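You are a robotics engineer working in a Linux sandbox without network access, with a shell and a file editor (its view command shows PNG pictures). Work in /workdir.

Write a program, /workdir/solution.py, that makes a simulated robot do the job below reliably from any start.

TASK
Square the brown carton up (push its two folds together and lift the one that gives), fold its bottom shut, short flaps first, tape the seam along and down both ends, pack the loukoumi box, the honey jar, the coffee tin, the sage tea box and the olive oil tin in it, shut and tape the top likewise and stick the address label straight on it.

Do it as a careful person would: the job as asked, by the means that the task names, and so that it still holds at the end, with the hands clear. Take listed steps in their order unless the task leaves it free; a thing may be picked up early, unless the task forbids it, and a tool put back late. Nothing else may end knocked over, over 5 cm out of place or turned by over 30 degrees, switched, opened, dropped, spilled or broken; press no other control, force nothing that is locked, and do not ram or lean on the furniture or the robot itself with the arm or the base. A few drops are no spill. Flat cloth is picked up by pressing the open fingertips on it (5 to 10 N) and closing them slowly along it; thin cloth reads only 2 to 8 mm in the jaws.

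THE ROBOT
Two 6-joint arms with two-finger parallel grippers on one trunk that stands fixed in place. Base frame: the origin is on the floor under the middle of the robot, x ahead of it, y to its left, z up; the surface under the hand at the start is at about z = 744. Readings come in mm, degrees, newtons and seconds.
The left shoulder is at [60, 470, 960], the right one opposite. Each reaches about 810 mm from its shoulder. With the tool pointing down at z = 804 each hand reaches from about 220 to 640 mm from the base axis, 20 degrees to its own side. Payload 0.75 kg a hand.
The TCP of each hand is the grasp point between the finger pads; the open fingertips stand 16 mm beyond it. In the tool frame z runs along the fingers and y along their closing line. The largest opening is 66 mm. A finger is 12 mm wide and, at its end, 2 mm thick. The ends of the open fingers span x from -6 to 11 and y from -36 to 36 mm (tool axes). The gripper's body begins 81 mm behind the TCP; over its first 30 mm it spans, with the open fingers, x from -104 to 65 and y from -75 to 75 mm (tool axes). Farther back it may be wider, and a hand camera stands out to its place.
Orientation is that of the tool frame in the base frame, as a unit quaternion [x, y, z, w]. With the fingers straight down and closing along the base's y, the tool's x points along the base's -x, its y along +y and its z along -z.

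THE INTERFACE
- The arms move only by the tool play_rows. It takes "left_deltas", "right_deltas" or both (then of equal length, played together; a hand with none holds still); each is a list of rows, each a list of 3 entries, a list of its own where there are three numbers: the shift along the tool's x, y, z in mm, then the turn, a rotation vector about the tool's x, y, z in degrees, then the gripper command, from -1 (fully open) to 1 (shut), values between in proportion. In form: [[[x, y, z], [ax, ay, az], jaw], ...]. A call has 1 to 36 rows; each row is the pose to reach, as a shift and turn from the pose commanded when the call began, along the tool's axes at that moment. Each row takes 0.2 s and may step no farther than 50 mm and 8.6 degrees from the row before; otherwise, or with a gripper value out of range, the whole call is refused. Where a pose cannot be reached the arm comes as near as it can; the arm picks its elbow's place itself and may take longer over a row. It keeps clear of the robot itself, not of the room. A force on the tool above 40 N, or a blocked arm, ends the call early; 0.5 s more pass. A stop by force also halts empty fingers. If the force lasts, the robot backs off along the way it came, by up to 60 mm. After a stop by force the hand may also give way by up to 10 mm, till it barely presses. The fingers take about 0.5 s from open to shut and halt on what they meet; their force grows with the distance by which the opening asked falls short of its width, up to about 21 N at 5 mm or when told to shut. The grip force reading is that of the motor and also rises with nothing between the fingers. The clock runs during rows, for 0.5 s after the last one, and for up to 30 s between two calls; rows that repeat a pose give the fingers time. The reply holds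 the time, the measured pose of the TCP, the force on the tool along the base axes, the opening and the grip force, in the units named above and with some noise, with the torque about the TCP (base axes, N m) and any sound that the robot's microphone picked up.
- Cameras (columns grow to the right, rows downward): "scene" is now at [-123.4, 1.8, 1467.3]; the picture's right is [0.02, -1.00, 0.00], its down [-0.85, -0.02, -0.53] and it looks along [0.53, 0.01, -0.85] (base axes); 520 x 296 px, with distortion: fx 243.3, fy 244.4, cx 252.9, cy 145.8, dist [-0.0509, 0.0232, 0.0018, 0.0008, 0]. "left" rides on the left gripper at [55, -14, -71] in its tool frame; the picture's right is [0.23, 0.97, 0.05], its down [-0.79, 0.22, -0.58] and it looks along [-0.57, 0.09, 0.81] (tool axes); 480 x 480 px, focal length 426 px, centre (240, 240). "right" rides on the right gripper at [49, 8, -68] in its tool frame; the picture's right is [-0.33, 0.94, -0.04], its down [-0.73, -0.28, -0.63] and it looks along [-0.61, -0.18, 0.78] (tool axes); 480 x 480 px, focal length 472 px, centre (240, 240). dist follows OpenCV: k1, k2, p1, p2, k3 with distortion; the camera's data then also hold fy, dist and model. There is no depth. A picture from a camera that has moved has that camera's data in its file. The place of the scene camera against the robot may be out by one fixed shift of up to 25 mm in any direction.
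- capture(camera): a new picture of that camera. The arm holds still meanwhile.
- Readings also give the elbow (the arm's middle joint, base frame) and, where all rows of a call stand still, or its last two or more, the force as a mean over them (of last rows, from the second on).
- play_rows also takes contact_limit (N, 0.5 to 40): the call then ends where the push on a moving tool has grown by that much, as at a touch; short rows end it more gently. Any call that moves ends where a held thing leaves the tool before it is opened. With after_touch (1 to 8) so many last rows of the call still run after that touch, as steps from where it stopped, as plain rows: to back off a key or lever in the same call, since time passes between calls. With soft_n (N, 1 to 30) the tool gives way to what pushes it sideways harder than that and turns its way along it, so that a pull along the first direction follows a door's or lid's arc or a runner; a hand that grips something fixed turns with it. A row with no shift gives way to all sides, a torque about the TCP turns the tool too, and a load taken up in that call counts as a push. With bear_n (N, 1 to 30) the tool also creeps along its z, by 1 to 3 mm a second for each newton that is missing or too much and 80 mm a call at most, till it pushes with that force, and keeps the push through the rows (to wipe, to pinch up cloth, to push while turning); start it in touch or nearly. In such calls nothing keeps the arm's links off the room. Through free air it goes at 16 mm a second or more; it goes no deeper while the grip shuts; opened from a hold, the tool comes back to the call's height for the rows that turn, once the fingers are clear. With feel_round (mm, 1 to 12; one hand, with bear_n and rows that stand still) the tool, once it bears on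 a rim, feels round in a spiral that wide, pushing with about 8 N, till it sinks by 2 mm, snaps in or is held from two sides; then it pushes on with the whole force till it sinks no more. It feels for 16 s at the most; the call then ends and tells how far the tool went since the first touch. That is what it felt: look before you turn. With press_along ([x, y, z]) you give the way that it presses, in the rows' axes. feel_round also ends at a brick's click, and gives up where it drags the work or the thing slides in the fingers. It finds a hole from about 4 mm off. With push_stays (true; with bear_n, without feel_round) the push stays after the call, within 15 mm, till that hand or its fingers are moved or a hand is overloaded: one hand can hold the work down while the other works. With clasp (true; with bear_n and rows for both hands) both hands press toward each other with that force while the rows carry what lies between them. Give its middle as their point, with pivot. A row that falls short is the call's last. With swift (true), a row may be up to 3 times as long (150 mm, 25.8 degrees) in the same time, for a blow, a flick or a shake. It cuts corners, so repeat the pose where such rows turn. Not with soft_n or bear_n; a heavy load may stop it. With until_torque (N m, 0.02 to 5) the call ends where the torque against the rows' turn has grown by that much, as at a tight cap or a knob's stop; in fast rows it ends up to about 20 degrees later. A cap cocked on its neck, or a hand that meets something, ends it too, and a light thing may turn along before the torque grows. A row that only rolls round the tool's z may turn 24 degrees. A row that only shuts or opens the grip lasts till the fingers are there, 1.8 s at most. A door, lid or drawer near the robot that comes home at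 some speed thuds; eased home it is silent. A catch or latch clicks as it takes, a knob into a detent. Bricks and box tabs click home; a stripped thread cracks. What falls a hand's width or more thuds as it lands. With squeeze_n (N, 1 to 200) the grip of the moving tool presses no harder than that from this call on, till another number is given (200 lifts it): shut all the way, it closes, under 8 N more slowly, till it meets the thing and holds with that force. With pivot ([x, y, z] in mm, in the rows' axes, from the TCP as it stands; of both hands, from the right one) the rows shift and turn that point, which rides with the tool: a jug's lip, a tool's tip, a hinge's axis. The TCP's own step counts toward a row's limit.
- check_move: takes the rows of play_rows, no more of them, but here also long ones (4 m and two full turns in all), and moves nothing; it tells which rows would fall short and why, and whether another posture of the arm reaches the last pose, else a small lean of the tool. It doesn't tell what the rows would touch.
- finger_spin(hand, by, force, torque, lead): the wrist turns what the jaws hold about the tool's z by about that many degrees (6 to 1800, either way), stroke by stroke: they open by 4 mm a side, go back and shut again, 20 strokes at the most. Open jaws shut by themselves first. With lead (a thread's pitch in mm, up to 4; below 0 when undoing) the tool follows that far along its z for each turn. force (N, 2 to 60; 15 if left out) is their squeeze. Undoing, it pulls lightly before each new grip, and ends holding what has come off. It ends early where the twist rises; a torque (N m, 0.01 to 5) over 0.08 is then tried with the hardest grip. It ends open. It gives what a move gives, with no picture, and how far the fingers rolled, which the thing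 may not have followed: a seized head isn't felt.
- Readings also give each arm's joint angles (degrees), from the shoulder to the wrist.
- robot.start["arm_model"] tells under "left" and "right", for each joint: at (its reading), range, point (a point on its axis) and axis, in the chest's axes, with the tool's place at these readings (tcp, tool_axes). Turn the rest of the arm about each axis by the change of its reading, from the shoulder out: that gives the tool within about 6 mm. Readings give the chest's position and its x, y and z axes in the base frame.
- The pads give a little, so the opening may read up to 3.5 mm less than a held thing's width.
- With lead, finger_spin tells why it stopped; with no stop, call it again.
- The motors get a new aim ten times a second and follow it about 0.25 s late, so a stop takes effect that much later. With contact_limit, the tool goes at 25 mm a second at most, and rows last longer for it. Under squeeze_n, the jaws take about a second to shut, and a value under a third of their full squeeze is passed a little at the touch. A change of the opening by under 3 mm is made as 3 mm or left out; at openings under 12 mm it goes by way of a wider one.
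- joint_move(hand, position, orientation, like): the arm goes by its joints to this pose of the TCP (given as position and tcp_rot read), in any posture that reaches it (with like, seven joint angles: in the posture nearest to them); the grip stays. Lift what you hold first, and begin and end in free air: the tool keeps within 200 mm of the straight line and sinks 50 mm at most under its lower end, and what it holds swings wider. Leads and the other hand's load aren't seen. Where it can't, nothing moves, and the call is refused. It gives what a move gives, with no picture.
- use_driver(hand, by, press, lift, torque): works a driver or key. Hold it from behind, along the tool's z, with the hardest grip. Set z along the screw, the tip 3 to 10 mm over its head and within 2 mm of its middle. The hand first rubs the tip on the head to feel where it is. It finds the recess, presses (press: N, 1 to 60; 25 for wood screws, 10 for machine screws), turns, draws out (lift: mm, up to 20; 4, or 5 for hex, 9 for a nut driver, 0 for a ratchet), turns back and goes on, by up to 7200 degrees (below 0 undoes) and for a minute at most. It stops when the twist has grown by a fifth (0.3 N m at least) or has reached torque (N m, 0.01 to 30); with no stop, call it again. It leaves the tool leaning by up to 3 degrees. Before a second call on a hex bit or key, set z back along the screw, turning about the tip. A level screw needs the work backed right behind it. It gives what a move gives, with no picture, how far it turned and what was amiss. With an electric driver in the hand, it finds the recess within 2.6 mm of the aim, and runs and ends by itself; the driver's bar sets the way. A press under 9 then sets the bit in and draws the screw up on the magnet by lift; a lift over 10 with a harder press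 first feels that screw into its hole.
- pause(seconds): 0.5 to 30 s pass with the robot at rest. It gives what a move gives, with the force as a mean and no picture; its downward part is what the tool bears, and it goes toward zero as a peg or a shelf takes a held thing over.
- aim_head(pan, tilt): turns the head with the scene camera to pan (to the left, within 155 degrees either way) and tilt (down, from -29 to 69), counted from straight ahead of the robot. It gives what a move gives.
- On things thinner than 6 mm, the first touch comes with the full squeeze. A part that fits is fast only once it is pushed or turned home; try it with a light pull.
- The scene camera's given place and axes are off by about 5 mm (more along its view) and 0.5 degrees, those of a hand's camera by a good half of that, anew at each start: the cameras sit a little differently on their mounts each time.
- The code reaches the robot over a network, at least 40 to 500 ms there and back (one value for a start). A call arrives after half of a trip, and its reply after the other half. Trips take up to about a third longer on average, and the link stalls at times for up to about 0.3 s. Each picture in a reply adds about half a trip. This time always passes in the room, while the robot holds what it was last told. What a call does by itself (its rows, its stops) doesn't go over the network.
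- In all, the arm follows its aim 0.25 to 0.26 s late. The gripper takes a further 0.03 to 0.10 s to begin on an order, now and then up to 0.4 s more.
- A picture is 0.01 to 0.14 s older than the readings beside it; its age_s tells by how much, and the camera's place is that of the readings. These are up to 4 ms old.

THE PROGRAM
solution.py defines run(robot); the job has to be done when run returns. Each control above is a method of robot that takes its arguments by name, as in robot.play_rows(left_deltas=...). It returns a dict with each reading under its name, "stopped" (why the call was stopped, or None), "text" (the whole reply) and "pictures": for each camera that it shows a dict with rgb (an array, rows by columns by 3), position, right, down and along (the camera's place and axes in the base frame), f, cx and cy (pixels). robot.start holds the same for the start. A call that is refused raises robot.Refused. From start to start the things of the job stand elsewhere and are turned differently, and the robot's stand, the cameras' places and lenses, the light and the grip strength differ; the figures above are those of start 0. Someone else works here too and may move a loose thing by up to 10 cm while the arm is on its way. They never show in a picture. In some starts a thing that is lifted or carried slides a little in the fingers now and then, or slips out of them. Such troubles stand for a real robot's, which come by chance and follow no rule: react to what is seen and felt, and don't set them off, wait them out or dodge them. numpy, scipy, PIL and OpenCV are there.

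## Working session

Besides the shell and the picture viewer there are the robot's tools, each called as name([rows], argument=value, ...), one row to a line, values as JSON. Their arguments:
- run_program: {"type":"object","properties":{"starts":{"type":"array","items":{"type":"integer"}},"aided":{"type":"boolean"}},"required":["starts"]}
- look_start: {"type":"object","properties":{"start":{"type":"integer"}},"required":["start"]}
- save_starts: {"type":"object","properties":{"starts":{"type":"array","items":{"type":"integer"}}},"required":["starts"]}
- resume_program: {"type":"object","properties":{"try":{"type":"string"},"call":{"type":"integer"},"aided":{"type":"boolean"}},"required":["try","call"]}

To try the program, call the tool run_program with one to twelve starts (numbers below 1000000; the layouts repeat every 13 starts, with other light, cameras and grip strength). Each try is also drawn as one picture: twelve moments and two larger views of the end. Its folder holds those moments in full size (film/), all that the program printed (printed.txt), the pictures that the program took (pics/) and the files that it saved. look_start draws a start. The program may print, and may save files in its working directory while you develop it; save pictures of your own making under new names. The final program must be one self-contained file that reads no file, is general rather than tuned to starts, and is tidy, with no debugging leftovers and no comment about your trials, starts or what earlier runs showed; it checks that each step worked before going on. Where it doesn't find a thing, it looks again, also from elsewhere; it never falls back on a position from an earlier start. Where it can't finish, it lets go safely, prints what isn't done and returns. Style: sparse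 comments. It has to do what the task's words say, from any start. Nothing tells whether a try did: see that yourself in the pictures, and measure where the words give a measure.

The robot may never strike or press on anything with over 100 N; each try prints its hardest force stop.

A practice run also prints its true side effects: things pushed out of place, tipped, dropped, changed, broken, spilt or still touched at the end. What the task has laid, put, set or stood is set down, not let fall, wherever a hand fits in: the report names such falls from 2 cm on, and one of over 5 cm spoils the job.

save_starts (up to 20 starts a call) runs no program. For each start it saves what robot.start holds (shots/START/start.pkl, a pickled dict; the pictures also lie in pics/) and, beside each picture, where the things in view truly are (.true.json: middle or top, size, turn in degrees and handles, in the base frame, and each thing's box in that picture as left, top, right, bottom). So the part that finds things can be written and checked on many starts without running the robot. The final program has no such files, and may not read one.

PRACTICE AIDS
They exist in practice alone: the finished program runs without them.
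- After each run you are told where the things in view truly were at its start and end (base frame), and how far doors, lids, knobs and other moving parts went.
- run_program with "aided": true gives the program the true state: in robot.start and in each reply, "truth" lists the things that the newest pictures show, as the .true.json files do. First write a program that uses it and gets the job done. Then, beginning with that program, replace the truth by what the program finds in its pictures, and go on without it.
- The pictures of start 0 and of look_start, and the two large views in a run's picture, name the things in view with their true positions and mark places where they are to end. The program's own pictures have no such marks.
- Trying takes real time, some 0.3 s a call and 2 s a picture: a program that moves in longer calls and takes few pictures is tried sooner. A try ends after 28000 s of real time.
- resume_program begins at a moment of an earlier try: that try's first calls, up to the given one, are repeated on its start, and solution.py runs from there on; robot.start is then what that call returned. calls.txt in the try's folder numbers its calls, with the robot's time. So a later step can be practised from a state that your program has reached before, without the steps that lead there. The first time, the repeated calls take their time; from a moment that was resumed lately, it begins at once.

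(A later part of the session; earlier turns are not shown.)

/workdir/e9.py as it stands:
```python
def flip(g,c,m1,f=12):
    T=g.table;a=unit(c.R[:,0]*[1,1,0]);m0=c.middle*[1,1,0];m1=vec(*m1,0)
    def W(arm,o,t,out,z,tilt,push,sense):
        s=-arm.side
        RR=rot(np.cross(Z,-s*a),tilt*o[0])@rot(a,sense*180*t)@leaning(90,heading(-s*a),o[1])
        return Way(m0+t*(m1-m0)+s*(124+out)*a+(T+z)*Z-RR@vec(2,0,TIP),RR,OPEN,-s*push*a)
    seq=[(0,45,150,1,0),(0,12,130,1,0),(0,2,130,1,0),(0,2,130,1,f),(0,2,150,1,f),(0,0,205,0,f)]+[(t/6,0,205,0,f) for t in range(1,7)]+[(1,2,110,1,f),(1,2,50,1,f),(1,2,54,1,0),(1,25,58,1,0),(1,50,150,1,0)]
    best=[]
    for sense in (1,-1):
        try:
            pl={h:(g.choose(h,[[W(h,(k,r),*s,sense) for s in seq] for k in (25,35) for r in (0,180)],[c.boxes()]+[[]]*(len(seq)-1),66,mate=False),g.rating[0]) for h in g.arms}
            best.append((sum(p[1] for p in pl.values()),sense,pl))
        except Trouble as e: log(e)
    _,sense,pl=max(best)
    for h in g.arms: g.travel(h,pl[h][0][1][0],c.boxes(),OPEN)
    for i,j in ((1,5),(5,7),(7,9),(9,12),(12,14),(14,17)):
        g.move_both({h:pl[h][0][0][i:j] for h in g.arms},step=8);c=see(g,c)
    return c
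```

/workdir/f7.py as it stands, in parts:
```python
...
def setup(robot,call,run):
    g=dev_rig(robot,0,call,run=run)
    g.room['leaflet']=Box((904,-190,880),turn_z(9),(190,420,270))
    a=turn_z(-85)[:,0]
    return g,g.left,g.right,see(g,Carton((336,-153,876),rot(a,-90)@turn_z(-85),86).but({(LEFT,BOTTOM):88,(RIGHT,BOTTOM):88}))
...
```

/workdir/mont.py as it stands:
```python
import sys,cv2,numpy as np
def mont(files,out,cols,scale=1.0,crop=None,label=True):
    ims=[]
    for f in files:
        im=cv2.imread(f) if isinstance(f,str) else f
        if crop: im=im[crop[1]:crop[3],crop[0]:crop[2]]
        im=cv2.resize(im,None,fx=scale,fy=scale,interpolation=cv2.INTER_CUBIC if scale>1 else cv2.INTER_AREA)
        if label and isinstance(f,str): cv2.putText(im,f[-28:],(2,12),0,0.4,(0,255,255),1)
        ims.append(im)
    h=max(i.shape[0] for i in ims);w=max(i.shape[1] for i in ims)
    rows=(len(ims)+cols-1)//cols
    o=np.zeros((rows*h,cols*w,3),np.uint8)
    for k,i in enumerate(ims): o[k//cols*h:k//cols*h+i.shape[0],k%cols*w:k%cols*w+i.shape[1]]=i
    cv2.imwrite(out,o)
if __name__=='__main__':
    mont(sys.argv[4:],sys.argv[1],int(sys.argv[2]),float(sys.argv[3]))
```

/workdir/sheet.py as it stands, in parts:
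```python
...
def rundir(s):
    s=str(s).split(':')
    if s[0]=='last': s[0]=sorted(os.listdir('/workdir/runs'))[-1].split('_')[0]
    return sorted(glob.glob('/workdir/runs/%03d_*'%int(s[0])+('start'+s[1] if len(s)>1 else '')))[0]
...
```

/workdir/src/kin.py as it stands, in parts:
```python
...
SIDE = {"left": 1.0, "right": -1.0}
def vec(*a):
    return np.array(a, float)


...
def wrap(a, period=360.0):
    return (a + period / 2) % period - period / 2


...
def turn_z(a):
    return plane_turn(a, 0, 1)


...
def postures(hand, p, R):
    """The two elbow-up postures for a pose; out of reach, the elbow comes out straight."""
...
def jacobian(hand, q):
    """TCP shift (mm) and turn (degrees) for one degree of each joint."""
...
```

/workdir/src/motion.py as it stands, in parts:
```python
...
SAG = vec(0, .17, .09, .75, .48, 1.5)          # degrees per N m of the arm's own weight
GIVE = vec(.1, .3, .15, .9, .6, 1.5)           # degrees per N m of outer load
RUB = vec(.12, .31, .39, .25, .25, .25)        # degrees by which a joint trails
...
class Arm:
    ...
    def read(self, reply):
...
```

```bash
cd /workdir && ./lq | grep -v -e ' p \[' -e ^left_ -e ^right_ -e ^chest| sed 's/np.float64//g' | cut -c1-600; python3 - <<'E'
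from off import *
a=turn_z(-91)[:,0]
for r in pickle.load(open(rundir('last')+'/rec.pkl','rb')):
    if r['n']>204 and 'left' in r: print(r['n'],[round(float((r[h]['sent'][0]-r['r'][h+'_position'])@a),1) for h in SIDE])
E
```

```text
 C mid [421 -231 876] yaw -91  open 88 B[90, 88, 90, 90] T[0, 0, 0, 0]
@ 12 [((-137.6), (-10.3)), ((136.9), (1.4))]
@ 4 [((-130.0), (-12.0)), ((130.2), (3.5))]
@ 0 [((-128.6), (-15.4)), ((128.6), (5.2))]
@ -3 [((-128.8), (-15.6)), ((128.6), (8.0))]
@ -6 [((-129.2), (-18.3)), ((128.6), (9.4))]
@ -9 [((-129.2), (-19.2)), ((128.8), (10.0))]
@ -12 [((-129.2), (-20.4)), ((129.1), (11.7))]
@ -15 [((-129.3), (-21.8)), ((129.1), (13.3))]
@ -9 [((-130.4), (9.0)), ((127.9), (4.2))]
@ -3 [((-130.0), (10.6)), ((127.4), (0.4))]
@ 3 [((-129.8), (13.0)), ((127.8), (-2.4))]
@ 9 [((-133.7), (13.6)), ((133.4), (-1.5))]
@ [((-129.5), (-20.5)), ((128.2), (10.3))]
time_s: 359.9
left joints allow a turn about the tool's z of: [270.0, -70.0]
right joints allow a turn about the tool's z of: [140.0, -210.0]
head pan, tilt: [-12.0, 48.0]
@ [((-129.5), (-19.8)), ((128.2), (10.1))]
 C mid [424 -229 876] yaw -89  open 88 B[90, 88, 90, 90] T[0, 0, 0, 0]
205 [4.2, -1.4]
206 [4.6, -2.4]
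207 [7.2, -4.7]
208 [10.5, -7.7]
209 [13.9, -10.7]
210 [16.8, -13.9]
211 [19.7, -17.2]
212 [22.8, -20.2]
213 [15.7, -11.0]
214 [9.3, -4.4]
215 [3.0, 1.1]
216 [0.9, 1.6]
```

```bash
cd /workdir && cat > t.py <<'E'
from off import *
np.set_printoptions(precision=2)
rec={r['n']:r for r in pickle.load(open(rundir(54)+'/rec.pkl','rb'))}
def st(r,h):
    q=r[h]['q'];qc=sorted(postures(h,*r[h]['sent']),key=lambda x:np.abs(wrap(x-q)).sum())[0]
    J=jacobian(h,q);F=vec(*r['r'][h+'_ft_force']);M=vec(*r['r'][h+'_moment'])
    return wrap(q-qc),np.degrees(J[:3]).T@F/1000,J[3:].T@M,F,M
for h in SIDE:
    for i,j in ((207,212),(213,215),(212,213)):
        a,b=st(rec[i],h),st(rec[j],h);print(h,i,j,'dq',b[0]-a[0],'tF',b[1]-a[1],'tM',b[2]-a[2],'dF',b[3]-a[3])
for i,j in ((146,147),):
        a,b=st(rec[i],'left'),st(rec[j],'left');print(i,j,'dq',b[0]-a[0],'tF',b[1]-a[1],'tM',b[2]-a[2],'dF',b[3]-a[3])
E
python3 t.py
```

```text
left 207 212 dq [-1.99 -0.24  0.47 -1.03 -0.18 -0.56] tF [-1.86  1.93  1.99 -0.64  0.46 -0.  ] tM [ 0.01 -0.14 -0.14 -0.11 -0.11 -0.16] dF [-1.6  6.4 -2.2]
left 213 215 dq [ 1.69 -0.1   0.02  0.96 -0.03 -0.23] tF [ 2.69 -0.15 -0.43  0.41  0.41  0.  ] tM [0.18 0.14 0.14 0.1  0.27 0.09] dF [-2.5 -4.   0.1]
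left 212 213 dq [ 0.68  2.35 -2.   -0.77  0.58  1.76] tF [-3.29  0.68 -7.    1.23 -5.78  0.  ] tM [-0.05  0.07  0.07 -0.21 -0.09 -0.08] dF [ 27.4 -31.   -6.1]
right 207 212 dq [-2.29 -0.   -0.22 -0.65 -0.13 -0.59] tF [-2.49 -0.14  0.71 -0.91  0.1  -0.  ] tM [ 0.16 -0.03 -0.03 -0.1   0.11 -0.1 ] dF [-4.6 -8.   1.1]
right 213 215 dq [ 1.86 -0.79  0.16  0.26  0.08  0.56] tF [ 2.67 -0.62  0.83  0.23  1.17  0.  ] tM [-0.12  0.03  0.03  0.08 -0.07  0.08] dF [-2.4  6.7  2.8]
right 212 213 dq [ 1.31 -0.69  0.79  0.81 -0.39  0.55] tF [ 4.13 -0.8   2.56 -0.4   2.35 -0.  ] tM [-0.63 -0.16 -0.16  0.36 -0.58  0.16] dF [-8.2  9.1  4.8]
146 147 dq [ 0.02 -1.12 -1.26  0.23 -0.58  0.05] tF [ 0.73 -7.01 -4.49  0.71 -0.43 -0.  ] tM [ 0.02 -0.3  -0.3  -0.08 -0.17 -0.15] dF [-0.7 -0.9 10.4]
```

```bash
cd /workdir && sed -i 's/^GIVE = vec(.1, .3, .15, .9, .6, 1.5) /GIVE = vec(.7, .25, .2, .9, .7, 2.5) /' src/motion.py && grep ^GIVE src/motion.py && cat > e8.py <<'E'
def main(robot):
    g,L,R,c=setup(robot,203,53);T=g.table
    c=flip(g,c,(421,-235),10)
E
./mk f7.py e9.py e8.py && python3 dry.py 53 203
```

```text
GIVE = vec(.7, .25, .2, .9, .7, 2.5)           # degrees per N m of outer load
dry ok
```

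resume_program(try="053_start0", call=203, aided=true)

```text
start 0: the program ran to its end; ended at 365 s after 12 calls; force stops 1, the hardest at 40 N; side effects: gift carton right is still touched; gift carton left is still touched; picture: runs/055_start0/film.png
truly, at the start (base frame, mm): loukoumi box middle [358.0, 102.0, 761.0], turned 27.0 degrees; brown carton inside top [418.0, -147.0, 828.0], turned -81.0 degrees; honey jar middle [561.0, 271.0, 775.0], turned -93.0 degrees; coffee tin middle [426.0, 236.0, 782.0], turned 5.0 degrees; sage tea box middle [335.0, 230.0, 779.0], turned -167.0 degrees; olive oil tin middle [671.0, 144.0, 782.0], turned -80.0 degrees; address label middle [486.0, 102.0, 819.0], turned -76.0 degrees; brown carton left bottom flap middle [370.0, -115.0, 753.0], turned to 0.0 degrees (shut 90.0, open 0.0); brown carton front bottom flap middle [372.0, -155.0, 746.0], turned to 0.0 degrees (shut 90.0, open 0.0); label feeder middle [511.0, 108.0, 782.0], turned -76.0 degrees; brown carton left wall middle [456.0, -101.0, 753.0], turned to 2.0 degrees (shut 90.0, open 0.0); brown carton back bottom flap middle [398.0, -313.0, 756.0], turned to 0.0 degrees (shut 90.0, open 0.0); brown carton left top flap middle [542.0, -87.0, 753.0], turned to 0.0 degrees (shut 90.0, open 0.0); brown carton back wall middle [488.0, -298.0, 756.0], turned to 178.0 degrees (shut 90.0, open 0.0); brown carton front top flap middle [552.0, -126.0, 746.0], turned to 0.0 degrees (shut 90.0, open 0.0); brown carton back top flap middle [578.0, -284.0, 756.0], turned to 0.0 degrees (shut 90.0, open 0.0)
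truly, at the end (base frame, mm): brown carton middle [489.0, -242.0, 797.0], turned -93.0 degrees; loukoumi box middle [358.0, 102.0, 761.0], turned 27.0 degrees; honey jar middle [561.0, 271.0, 775.0], turned -93.0 degrees; coffee tin middle [426.0, 236.0, 782.0], turned 5.0 degrees; sage tea box middle [335.0, 230.0, 779.0], turned -167.0 degrees; olive oil tin middle [671.0, 144.0, 782.0], turned -80.0 degrees; address label middle [486.0, 102.0, 819.0], turned -76.0 degrees; brown carton right wall middle [401.0, -363.0, 797.0], turned to 87.6 degrees (shut 90.0, open 0.0); brown carton left top flap middle [413.0, -121.0, 884.0], turned to 1.5 degrees (shut 90.0, open 0.0); brown carton left wall middle [413.0, -120.0, 797.0], turned to 87.6 degrees (shut 90.0, open 0.0); brown carton right bottom flap middle [402.0, -323.0, 750.0], turned to 89.9 degrees (shut 90.0, open 0.0); brown carton right top flap middle [401.0, -362.0, 884.0], turned to 1.2 degrees (shut 90.0, open 0.0); brown carton left bottom flap middle [413.0, -161.0, 750.0], turned to 89.9 degrees (shut 90.0, open 0.0); brown carton front bottom flap middle [448.0, -240.0, 746.0], turned to 90.2 degrees (shut 90.0, open 0.0); brown carton front top flap middle [489.0, -242.0, 888.0], turned to 0.1 degrees (shut 90.0, open 0.0); brown carton back wall middle [325.0, -241.0, 797.0], turned to 92.4 degrees (shut 90.0, open 0.0)
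truly, parts that move: brown carton left bottom flap turns from 90 (shut) to 0 (open) degrees: 0 at the start, 0 to 90 on the way, 89.9 at the end; brown carton front bottom flap turns from 90 (shut) to 0 (open) degrees: 0 at the start, 0 to 90.3 on the way, 90.2 at the end; brown carton left wall turns from 90 (shut) to 0 (open) degrees: 2 at the start, 2 to 87.6 on the way, 87.6 at the end; brown carton back bottom flap turns from 90 (shut) to 0 (open) degrees: 0 at the start, 0 to 90.3 on the way, 90.2 at the end; brown carton left top flap turns from 90 (shut) to 0 (open) degrees: 0 at the start, 0 to 1.5 on the way, 1.5 at the end; brown carton back wall turns from 90 (shut) to 0 (open) degrees: 178 at the start, 92.4 to 178 on the way, 92.4 at the end; brown carton front top flap turns from 90 (shut) to 0 (open) degrees: 0 at the start, 0 to 0.1 on the way, 0.1 at the end; brown carton back top flap turns from 90 (shut) to 0 (open) degrees: 0 at the start, 0 to 1.1 on the way, 0.7 at the end
```

```bash
cd /workdir && ./lq; python3 sheet.py last s 205 999 6 0.53
```

```text
 C mid [421 -231 876] yaw -91  open 88 B[90, 88, 90, 90] T[0, 0, 0, 0]
205 l p [421 -47 900] e [-1.5 1.1 -1.8]  F [-7 6 2] w 65.7
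206 r p [417 -414 903] e [-1.5 1.1 3.7]  F [6 -2 -3] w 65.4
207 l p [422 -90 903] e [0.2 1 1.1]  F [2 8 -7] w 65.7
207 r p [416 -373 900] e [-3 -1.1 0.9]  F [-0 -9 -6] w 65.4
 C mid [423 -229 876] yaw -88  open 88 B[90, 88, 90, 90] T[0, 0, 0, 0]
209 l p [423 -92 949] e [-0.4 -0.3 1.5]  F [-10 20 3] w 65.7
209 r p [420 -372 949] e [-0.4 0.1 1.3]  F [-7 -9 3] w 65.4
 C mid [443 -231 916] yaw -90  open 88 B[90, 90, 90, 90] T[0, 0, 0, 0]
211 l p [425 -93 948] e [0.5 0 -0.7]  F [-7 16 2] w 65.7
211 r p [420 -373 948] e [-1 0.4 -0.6]  F [-3 -6 -4] w 65.7
 C mid [461 -233 952] yaw -94  open 88 B[90, 90, 90, 90] T[0, 0, 0, 0]
213 l p [421 -96 947] e [-1.6 -0.8 -3.6]  F [5 4 -7] w 66.1
213 r p [419 -376 953] e [-0.7 -0.5 2.1]  F [6 -10 -6] w 65.7
 C mid [415 -235 992] yaw -93  open 88 B[90, 90, 90, 90] T[0, 0, 1, 0]
215 !! ['stops so far: 1, the hardest at 40 N', 'stopped in row 20 (left hand): the force on the tool passed its limit at 40 N (the readings are from after the stop); the commanded pose is now the measured one']
215 l p [432 -105 848] e [9.9 -8 43.1]  F [1 -0 1] w 65.7
215 r p [421 -383 803] e [1.6 -8.8 0.6]  F [4 -2 -3] w 65.4
Traceback (most recent call last):
<run_path>.Trouble: the arm was stopped: stopped in row 20 (left hand): the force on the tool passed its limit at 40 N (the readings are from after the stop); the commanded pose is now the measured one

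4
```

View /workdir/v/a.png

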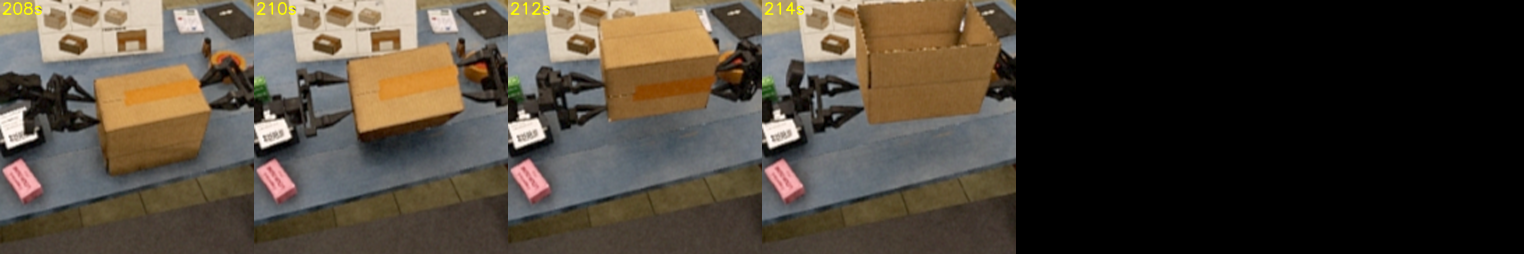

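```bash
cd /workdir && python3 - <<'E'
s=open('e9.py').read()
s=s.replace("(0,2,130,1,f),(0,2,150,1,f),(0,0,205,0,f)]","(0,2,130,1,f),(0,2,140,1,f),(0,2,160,1,f),(0,2,205,1,f),(0,0,205,.5,f),(0,-2,205,0,f)]").replace("(t/6,0,205","(t/6,-2,205")
s=s.replace("((1,5),(5,7),(7,9),(9,12),(12,14),(14,17))","((1,4),(4,5),(5,6),(6,7),(7,8),(8,9),(9,12),(12,15),(15,16))")
open('e9.py','w').write(s)
E
./mk f7.py e9.py e8.py && python3 dry.py 53 203
```

```text
dry ok
```

resume_program(try="053_start0", call=203, aided=true)

```text
start 0: the program ran to its end; ended at 367 s after 20 calls; force stops 1, the hardest at 53 N; side effects: gift carton is still touched; gift carton front bottom is still touched; picture: runs/056_start0/film.png
truly, at the start (base frame, mm): loukoumi box middle [358.0, 102.0, 761.0], turned 27.0 degrees; brown carton inside top [418.0, -147.0, 828.0], turned -81.0 degrees; honey jar middle [561.0, 271.0, 775.0], turned -93.0 degrees; coffee tin middle [426.0, 236.0, 782.0], turned 5.0 degrees; sage tea box middle [335.0, 230.0, 779.0], turned -167.0 degrees; olive oil tin middle [671.0, 144.0, 782.0], turned -80.0 degrees; address label middle [486.0, 102.0, 819.0], turned -76.0 degrees; brown carton left bottom flap middle [370.0, -115.0, 753.0], turned to 0.0 degrees (shut 90.0, open 0.0); brown carton front bottom flap middle [372.0, -155.0, 746.0], turned to 0.0 degrees (shut 90.0, open 0.0); label feeder middle [511.0, 108.0, 782.0], turned -76.0 degrees; brown carton left wall middle [456.0, -101.0, 753.0], turned to 2.0 degrees (shut 90.0, open 0.0); brown carton back bottom flap middle [398.0, -313.0, 756.0], turned to 0.0 degrees (shut 90.0, open 0.0); brown carton left top flap middle [542.0, -87.0, 753.0], turned to 0.0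 degrees (shut 90.0, open 0.0); brown carton back wall middle [488.0, -298.0, 756.0], turned to 178.0 degrees (shut 90.0, open 0.0); brown carton front top flap middle [552.0, -126.0, 746.0], turned to 0.0 degrees (shut 90.0, open 0.0); brown carton back top flap middle [578.0, -284.0, 756.0], turned to 0.0 degrees (shut 90.0, open 0.0)
truly, at the end (base frame, mm): brown carton middle [436.0, -227.0, 875.0], turned -95.0 degrees; loukoumi box middle [358.0, 102.0, 761.0], turned 27.0 degrees; brown carton inside top [518.0, -235.0, 919.0], turned -95.0 degrees; honey jar middle [561.0, 271.0, 775.0], turned -93.0 degrees; coffee tin middle [426.0, 236.0, 782.0], turned 5.0 degrees; sage tea box middle [335.0, 230.0, 779.0], turned -167.0 degrees; olive oil tin middle [671.0, 144.0, 782.0], turned -80.0 degrees; address label middle [486.0, 102.0, 819.0], turned -76.0 degrees; brown carton right wall middle [506.0, -359.0, 874.0], turned to 87.6 degrees (shut 90.0, open 0.0); brown carton left bottom flap middle [523.0, -157.0, 921.0], turned to 90.0 degrees (shut 90.0, open 0.0); brown carton front bottom flap middle [477.0, -231.0, 925.0], turned to 90.3 degrees (shut 90.0, open 0.0); brown carton left wall middle [528.0, -117.0, 874.0], turned to 87.6 degrees (shut 90.0, open 0.0); brown carton back bottom flap middle [558.0, -245.0, 925.0], turned to 90.3 degrees (shut 90.0, open 0.0); brown carton front top flap middle [429.0, -227.0, 784.0], turned to -9.8 degrees (shut 90.0, open 0.0); brown carton left top flap middle [528.0, -117.0, 787.0], turned to -0.0 degrees (shut 90.0, open 0.0); brown carton back wall middle [598.0, -249.0, 874.0], turned to 92.4 degrees (shut 90.0, open 0.0)
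truly, parts that move: brown carton left bottom flap turns from 90 (shut) to 0 (open) degrees: 0 at the start, 0 to 90 on the way, 90 at the end; brown carton front bottom flap turns from 90 (shut) to 0 (open) degrees: 0 at the start, 0 to 90.3 on the way, 90.3 at the end; brown carton left wall turns from 90 (shut) to 0 (open) degrees: 2 at the start, 2 to 87.6 on the way, 87.6 at the end; brown carton back bottom flap turns from 90 (shut) to 0 (open) degrees: 0 at the start, 0 to 90.3 on the way, 90.3 at the end; brown carton left top flap turns from 90 (shut) to 0 (open) degrees: 0 at the start, 0 to 0 on the way, -0 at the end; brown carton back wall turns from 90 (shut) to 0 (open) degrees: 178 at the start, 92.4 to 178 on the way, 92.4 at the end; brown carton front top flap turns from 90 (shut) to 0 (open) degrees: 0 at the start, -9.8 to 1.2 on the way, -9.8 at the end; brown carton back top flap turns from 90 (shut) to 0 (open) degrees: 0 at the start, 0 to 0 on the way, 0 at the end
```

```bash
cd /workdir && ./lg | grep -v -e pic -e chose | sed -E 's/q \[[^]]*\]//; s/open.*//' | cut -c1-150
```

```text
 C mid [421 -231 876] yaw -91 up [-0.0, -1.0, -0.0] 
205 l p [421 -46 899] e [-1.6 1.7 -2.9] [0.2 0.3 -0.2]  F [-8 7 2] w 65.7
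206 r p [417 -414 903] e [-1.5 1.1 3.7] [0.3 0.1 0 ]  F [6 -3 -4] w 65.4
207 l p [424 -90 883] e [2.1 0.7 1.4] [0.1 -0.7 -0 ]  F [-9 20 2] w 65.7
207 r p [418 -374 880] e [-1.1 -1.6 0.7] [0.1 -0.5 -0.2]  F [9 -13 -6] w 65.4
 C mid [422 -230 876] yaw -88 up [-0.0, -1.0, 0.0] 
209 l p [425 -90 890] e [2.8 0.4 -1.4] [0.3 -0.1 -0.2]  F [-0 11 -7] w 65.7
209 r p [416 -374 889] e [-3.2 -1.5 -0.2] [0.1 0.3 0.1]  F [2 -10 -7] w 65.4
 C mid [422 -230 876] yaw -88 up [-0.0, -1.0, 0.0] 
211 l p [424 -90 912] e [1.7 0.9 0.7] [-0.1 -0.1 -0.2]  F [-0 9 -7] w 65.7
211 r p [419 -374 911] e [-0.3 -1.5 2.2] [0.3 -0.3 -0.1]  F [0 -10 -8] w 65.4
 C mid [422 -230 876] yaw -88 up [-0.0, -1.0, -0.0] 
213 l p [423 -90 955] e [0.6 0.5 -2 ] [0.1 0.2 0 ]  F [1 8 -7] w 65.7
213 r p [418 -372 954] e [-1.4 0.4 0.2] [0.2 0.1 -0.1]  F [0 -9 -6] w 65.4
 C mid [421 -229 907] yaw -88 up [0.02, -1.0, -0.0] 
215 l p [399 -107 956] e [-23.7 -15.8 4.3] [-0.3 -0.1 -2.6]  F [2 -3 4] w 65.7
215 r p [413 -354 951] e [-6.1 16.9 0.9] [0.3 0.4 2.4]  F [2 -0 2] w 65.4
 C mid [427 -230 876] yaw -92 up [-0.0, -1.0, -0.0] 
217 l p [397 -109 951] e [-25.3 -15.5 3.7] [0 -0.1 -2.4]  F [2 -1 4] w 65.7
217 r p [413 -353 947] e [-6.4 16.2 -0.5] [0 0.1 2.5]  F [0 0 2] w 65.4
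 C mid [427 -230 876] yaw -92 up [-0.0, -1.0, -0.0] 
219 l p [402 -111 963] e [-22.3 -16.2 14.1] [-1.6 0.1 -2.6]  F [-0 5 6] w 63.8
219 r p [419 -360 958] e [-2.7 11 9.2] [1.4 0.1 1.9]  F [-4 -3 9] w 62.7
 C mid [469 -235 872] yaw -93 up [-0.0, -1.0, -0.0] 
221 l p [398 -114 957] e [-24.9 -17 6.2] [-0.6 -0.7 -2.4]  F [10 -9 -3] w 65.7
221 r p [412 -357 955] e [-7.3 15.9 3.7] [-0 -0.5 2.8]  F [6 -1 -4] w 65.4
 C mid [501 -236 875] yaw -95 up [0.0, -1.0, 0.0] 
223 !! ['stops so far: 1, the hardest at 53 N', 'stopped in row 11 (right hand): the force on the tool passed its limit at 53 N (the readings are from
223 l p [410 -118 935] e [-12.3 -21 70.4] [-14.5 -4.6 -3.3]  F [3 -6 2] w 65.7
223 r p [428 -357 932] e [8.4 17.6 69.2] [11.9 -12.2 2.9]  F [-6 1 4] w 65.4
Traceback (most recent call last):
<run_path>.Trouble: the arm was stopped: stopped in row 11 (right hand): the force on the tool passed its limit at 53 N (the readings are from after t
```

```bash
cd /workdir; ls; wc -l src/*.py *.py; cat mk; cat lg; cat lq
```

```text
__pycache__
ba.py
cal
dry.py
e1.py
e2.py
e3.py
e4.py
e5.py
e6.py
e7.py
e8.py
e9.py
f7.py
lg
lq
mk
mont.py
off.py
pics
runs
sheet.py
shots
solution.py
src
start0
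t.py
t2.py
v
zoom.py
   153 src/calib.py
    56 src/carton.py
   141 src/dev.py
    96 src/dev0.py
   136 src/kin.py
   173 src/motion.py
   188 src/plan.py
    66 ba.py
    47 dry.py
    29 e1.py
    33 e2.py
    18 e3.py
    16 e4.py
    15 e5.py
    24 e6.py
    24 e7.py
     3 e8.py
    18 e9.py
    89 f7.py
    16 mont.py
    28 off.py
    26 sheet.py
   957 solution.py
    12 t.py
    30 t2.py
     9 zoom.py
  2403 total
#!/bin/bash
cd /workdir; cat src/kin.py src/calib.py src/motion.py src/plan.py src/carton.py src/dev.py "$@" > solution.py; python3 -m py_compile solution.py
#!/bin/bash
cd /workdir; d=$(python3 -c "from sheet import rundir;print(rundir('${1:-last}'))"); sed -E 's/\. /  /g; s/\.\]/]/g; s/ +/ /g; s/\[ /[/g' $d/log.txt
#!/bin/bash
/workdir/lg $1 | grep -v -e pic -e chose | sed -E 's/q \[[^]]*\]//; s/up \[[^]]*\]//; s/(e \[[^]]*\]) \[[^]]*\]/\1/'
```

```bash
cd /workdir; cat src/kin.py src/motion.py
```

```text
import numpy as np
import cv2
from scipy.optimize import least_squares
from scipy.spatial.transform import Rotation

X, Y, Z = np.eye(3)
SIDE = {"left": 1.0, "right": -1.0}


def vec(*a):
    return np.array(a, float)


def unit(v):
    v = np.asarray(v, float)
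    return v / np.linalg.norm(v)


def norm(v):
    return float(np.linalg.norm(v))


def rot(axis, deg):
    return Rotation.from_rotvec(unit(axis) * np.radians(deg)).as_matrix()


def expm(v):
    return Rotation.from_rotvec(np.radians(v)).as_matrix()


def logm(R):
    return np.degrees(Rotation.from_matrix(R).as_rotvec())


def wrap(a, period=360.0):
    return (a + period / 2) % period - period / 2


def heading(v):
    return float(np.degrees(np.arctan2(v[1], v[0])))


def sind(a):
    return np.sin(np.radians(a))


def cosd(a):
    return np.cos(np.radians(a))


def frame(z, x=None, y=None):
    """Tool axes from the fingers' direction and a hint for one other axis."""
    z = unit(z)
    if x is not None:
        y = unit(np.cross(z, x))
    x = unit(np.cross(y, z))
    return np.column_stack([x, np.cross(z, x), z])


UPPER, CRANK, FORE, HAND = 305.94, 11.31, 300.0, 200.0
LIMITS = np.array([[-175, 175], [-104, 70], [20, 170], [-175, 175], [-105, 126], [-175, 175]], float)


def shoulder(hand):
    return vec(60, 470 * SIDE[hand], 960)


def plane_turn(a, i, j):
    c, s = cosd(a), sind(a)
    R = np.zeros(np.shape(a) + (3, 3))
    R[..., i, i], R[..., i, j], R[..., j, i], R[..., j, j], R[..., 3 - i - j, 3 - i - j] = c, -s, s, c, 1
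    return R


def turn_y(a):
    return plane_turn(a, 2, 0)


def turn_z(a):
    return plane_turn(a, 0, 1)


def chain(hand, q):
    """Elbow, wrist, TCP and tool axes at the six joint angles q, or at a whole array of such."""
    s, q = SIDE[hand], np.moveaxis(q, -1, 0)
    R = turn_z(-s * q[0])
    elbow = shoulder(hand) + UPPER * (R @ turn_y(q[1] + CRANK))[..., 2]
    R = R @ turn_y(q[1] + q[2])
    wrist = elbow + FORE * R[..., 2]
    R = R @ turn_z(-s * q[3]) @ turn_y(q[4]) @ turn_z(-s * q[5])
    return elbow, wrist, wrist + HAND * R[..., 2], R


def postures(hand, p, R):
    """The two elbow-up postures for a pose; out of reach, the elbow comes out straight."""
    s = SIDE[hand]
    w = p - HAND * R[..., 2] - shoulder(hand)
    d = np.linalg.norm(w, axis=-1)
    az = np.degrees(np.arctan2(w[..., 1], w[..., 0]))
    bend = np.degrees(np.arccos(np.clip((d * d - UPPER ** 2 - FORE ** 2) / (2 * UPPER * FORE), -1, 1)))
    lift = np.degrees(np.arccos(w[..., 2] / d) - np.arcsin(np.clip(FORE * sind(bend) / d, -1, 1)))
    W = np.swapaxes(turn_z(az) @ turn_y(lift + bend), -1, -2) @ R
    b = np.degrees(np.arccos(np.clip(W[..., 2, 2], -1, 1)))
    a = np.degrees(np.arctan2(W[..., 1, 2], W[..., 0, 2]))
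    c = np.degrees(np.arctan2(W[..., 2, 1], -W[..., 2, 0]))
    return np.array([np.stack([-s * az, lift - CRANK, bend + CRANK, wrap(-s * (a + k)), sign * b, wrap(-s * (c + k))], -1)
                     for k, sign in ((0, 1), (180, -1))])


def margin(q):
    return np.minimum(q - LIMITS[:, 0], LIMITS[:, 1] - q).min(-1)


def jacobian(hand, q):
    """TCP shift (mm) and turn (degrees) for one degree of each joint."""
    s = SIDE[hand]
    elbow, wrist, p, R = chain(hand, q)
    across = turn_z(-s * q[0])[:, 1]
    fore = (wrist - elbow) / FORE
    axes = np.array([-s * Z, across, across, -s * fore, rot(fore, -s * q[3]) @ across, -s * R[:, 2]])
    points = np.array([shoulder(hand), shoulder(hand), elbow, wrist, wrist, wrist])
    return np.vstack([np.radians(np.cross(axes, p - points)).T, axes.T])


def torques(hand, q, point, force):
    """Joint torques (N m) of a force that acts on the tool at this point."""
    J = jacobian(hand, q)
    return (np.degrees(J[:3]).T @ force + J[3:].T @ np.cross(point - chain(hand, q)[2], force)) / 1000


def own_weight(hand, q):
    elbow, wrist, _, R = chain(hand, q)
    t = torques(hand, q, wrist + R @ vec(-12, 0, 80), -7.85 * Z)
    t[:3] += torques(hand, q, 0.4 * elbow + 0.6 * wrist, -7.35 * Z)[:3]
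    t[:2] += torques(hand, q, 0.3 * shoulder(hand) + 0.7 * elbow, -7.85 * Z)[:2]
    return t


# ---------------------------------------------------------------- motion

class Trouble(Exception):
    """A step did not work."""


SAG = vec(0, .17, .09, .75, .48, 1.5)          # degrees per N m of the arm's own weight
GIVE = vec(.7, .25, .2, .9, .7, 2.5)           # degrees per N m of outer load
RUB = vec(.12, .31, .39, .25, .25, .25)        # degrees by which a joint trails
RUB_LOAD = vec(0, .065, .03, 0, 0, 0)
OPEN, SHUT, TIP = -1.0, 1.0, 16.0
DOWN = frame(-Z, x=-X)
NO_PUSH = np.zeros(3)


def jaw_for(width):
    return float(np.clip(1 - width / 33.0, -1, 1))


class Way:
    """A waypoint: the TCP's true pose, the jaw command and the force to exert there."""

    def __init__(self, p, R, jaw=None, push=NO_PUSH):
        self.p, self.R, self.jaw, self.push = np.asarray(p, float), R, jaw, np.asarray(push, float)


def tip_at(point, R, jaw=None, push=NO_PUSH):
    return Way(point - TIP * R[:, 2], R, jaw, push)


class Arm:
    def __init__(self, name, start):
        self.name, self.side = name, SIDE[name]
        self.trim = np.zeros(len(SPREAD))
        self.read(start)
        camera, R = View(start["pictures"][name]), Rotation.from_quat(start[name + "_tcp_rot"]).as_matrix()
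        self.mount = R.T @ (camera.p - start[name + "_position"]), R.T @ camera.R
        self.aim, self.aim_q = Way(self.p, self.R, OPEN), self.q.copy()
        self.sent = None
        self.trail, self.bias = np.zeros(6), np.zeros(6)
        self.load, self.load_at, self.push_at, self.held = 0.0, np.zeros(3), np.zeros(3), []

    def read(self, reply):
        n = self.name
        q = np.delete(reply[n + "_joint angles"], 2)
        _, _, p, R = chain(n, q)
        told = Rotation.from_quat(reply[n + "_tcp_rot"]).as_matrix()
        self.q = q + joint_step(n, q, np.r_[reply[n + "_position"] - p, logm(told @ R.T)])
        self.true_q = self.q + joint_error(self.trim, own_weight(n, self.q))
        _, _, p, self.R = chain(n, self.true_q)
        self.p = p + self.trim[6:9]
        self.tip = self.p + TIP * self.R[:, 2]
        self.force, self.width = vec(*reply[n + "_ft_force"]), reply[n + "_grip_width"]

    def solve(self, p, R, near=None, slack=1.0):
        """The posture for this pose that is nearest to near, if it is within the limits."""
        qs = postures(self.name, p - self.trim[6:9], R)
        if near is not None:
            qs = sorted(qs, key=lambda q: np.abs(wrap(q - near)).sum())[:1]
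        qs = [q for q in qs if margin(q - self.trim[:6]) >= slack]
        return qs[0] if qs else None

    def command(self, q, way, trail):
        """The pose to ask for so that the soft joints come to rest at q."""
        weight = own_weight(self.name, q)
        outer = torques(self.name, q, way.p + way.R @ self.load_at, -self.load * Z)
        outer -= torques(self.name, q, way.p + way.R @ self.push_at, way.push)
        asked = q - joint_error(self.trim, weight) - SAG * weight - GIVE * outer + self.bias
        asked += (RUB + RUB_LOAD * np.abs(weight + outer)) * trail
        return chain(self.name, np.clip(asked, LIMITS[:, 0] + 0.3, LIMITS[:, 1] - 0.3))[2:]


class Rig:
    def __init__(self, robot):
        self.robot = robot
        self.left, self.right = Arm("left", robot.start), Arm("right", robot.start)
        self.arms = (self.left, self.right)

    def call(self, name, **args):
        try:
            reply = getattr(self.robot, name)(**args)
        except self.robot.Refused as why:
            raise Trouble(f"{name} was refused: {why}")
        if "left_position" in reply:
            for arm in self.arms:
                arm.read(reply)
        return reply

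    def jump(self, arm, p, R, q=None):
        """Goes by the joints, through free air."""
        q = arm.solve(p, R) if q is None else q
        if q is None:
            raise Trouble(f"out of the {arm.name} hand's reach")
        way = Way(p, R, arm.aim.jaw)
        arm.bias = np.zeros(6)
        trail = np.clip(arm.trail + (q - arm.aim_q) / 0.15, -1, 1)
        sent = arm.command(q, way, trail)
        reply = self.call("joint_move", hand=arm.name, position=sent[0].tolist(), like=np.insert(q, 2, 0).tolist(),
                          orientation=Rotation.from_matrix(sent[1]).as_quat().tolist())
        arm.aim, arm.aim_q, arm.trail, arm.sent = way, q, trail, sent
        self.check(reply, [arm])

    def resume(self, arm):
        if arm.sent is None:
            self.jump(arm, arm.aim.p, arm.aim.R, arm.aim_q)

    def check(self, reply, arms):
        if reply["stopped"]:
            for arm in arms:
                arm.aim, arm.aim_q, arm.sent = Way(arm.p, arm.R, arm.aim.jaw), arm.true_q, None
            raise Trouble(f"the arm was stopped: {reply['stopped']}")

    def move(self, arm, *ways, **how):
        self.move_both({arm: ways}, **how)

    def move_both(self, paths, step=25.0, turn=6.0, **options):
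        """Straight lines through the waypoints; the hands reach their k-th waypoints together."""
        for arm in paths:
            self.resume(arm)
        rows = {arm: [(arm.aim, arm.aim_q, arm.trail, arm.sent)] for arm in paths}
        for k in range(max(map(len, paths.values()))):
            legs = {arm: (rows[arm][-1][0], ways[min(k, len(ways) - 1)]) for arm, ways in paths.items()}
            n = max(max(norm(b.p - a.p) / step, norm(logm(a.R.T @ b.R)) / turn, norm(b.push - a.push) / 3, 1)
                    for a, b in legs.values())
            n = int(np.ceil(n - 1e-6))
            for arm, (a, b) in legs.items():
                spin = logm(a.R.T @ b.R)
                for t in np.arange(1, n + 1) / n:
                    way = Way(a.p + t * (b.p - a.p), a.R @ expm(t * spin), a.jaw if b.jaw is None else b.jaw,
                              a.push + t * (b.push - a.push))
                    _, before, trail, _ = rows[arm][-1]
                    q = arm.solve(way.p, way.R, before)
                    if q is None or np.abs(q - before).max() > 45:
                        raise Trouble(f"out of the {arm.name} hand's reach")
                    trail = np.clip(trail + (q - before) / 0.15, -1, 1)
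                    rows[arm].append((way, q, trail, arm.command(q, way, trail)))
        self.play(rows, options)

    def play(self, rows, options):
        k = 1
        while k < len(next(iter(rows.values()))):
            steps = [(r, r[k][3][0] - r[k - 1][3][0], logm(r[k - 1][3][1].T @ r[k][3][1])) for r in rows.values()]
            if all(norm(shift) < 48 and norm(turn) < 8.3 for _, shift, turn in steps):
                k += 1
                continue
            for r, shift, turn in steps:
                p, R = r[k - 1][3]
                r.insert(k, (*r[k][:3], (p + shift / 2, R @ expm(turn / 2))))
        total, first = len(next(iter(rows.values()))), 1
        while first < total:
            end = first + 1
            while end < min(total, first + 36) and all(
                    norm(logm(arm.sent[1].T @ r[end][3][1])) < 150 for arm, r in rows.items()):
                end += 1
            deltas = {}
            for arm, r in rows.items():
                p0, R0 = arm.sent
                deltas[arm.name + "_deltas"] = [[(R0.T @ (p - p0)).tolist(), logm(R0.T @ R).tolist(), way.jaw]
                                                for way, _, _, (p, R) in r[first:end]]
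            reply = self.call("play_rows", **deltas, **options)
            for arm, r in rows.items():
                arm.aim, arm.aim_q, arm.trail, arm.sent = r[end - 1]
            self.check(reply, rows)
            first = end

    def jaws(self, arm, jaw, rows=3, **options):
        self.move(arm, *[Way(arm.aim.p, arm.aim.R, jaw, arm.aim.push)] * rows, **options)

    def look(self, arm=None):
        camera = arm.name if arm else "scene"
        return View(self.call("capture", camera=camera)["pictures"][camera], arm)
```

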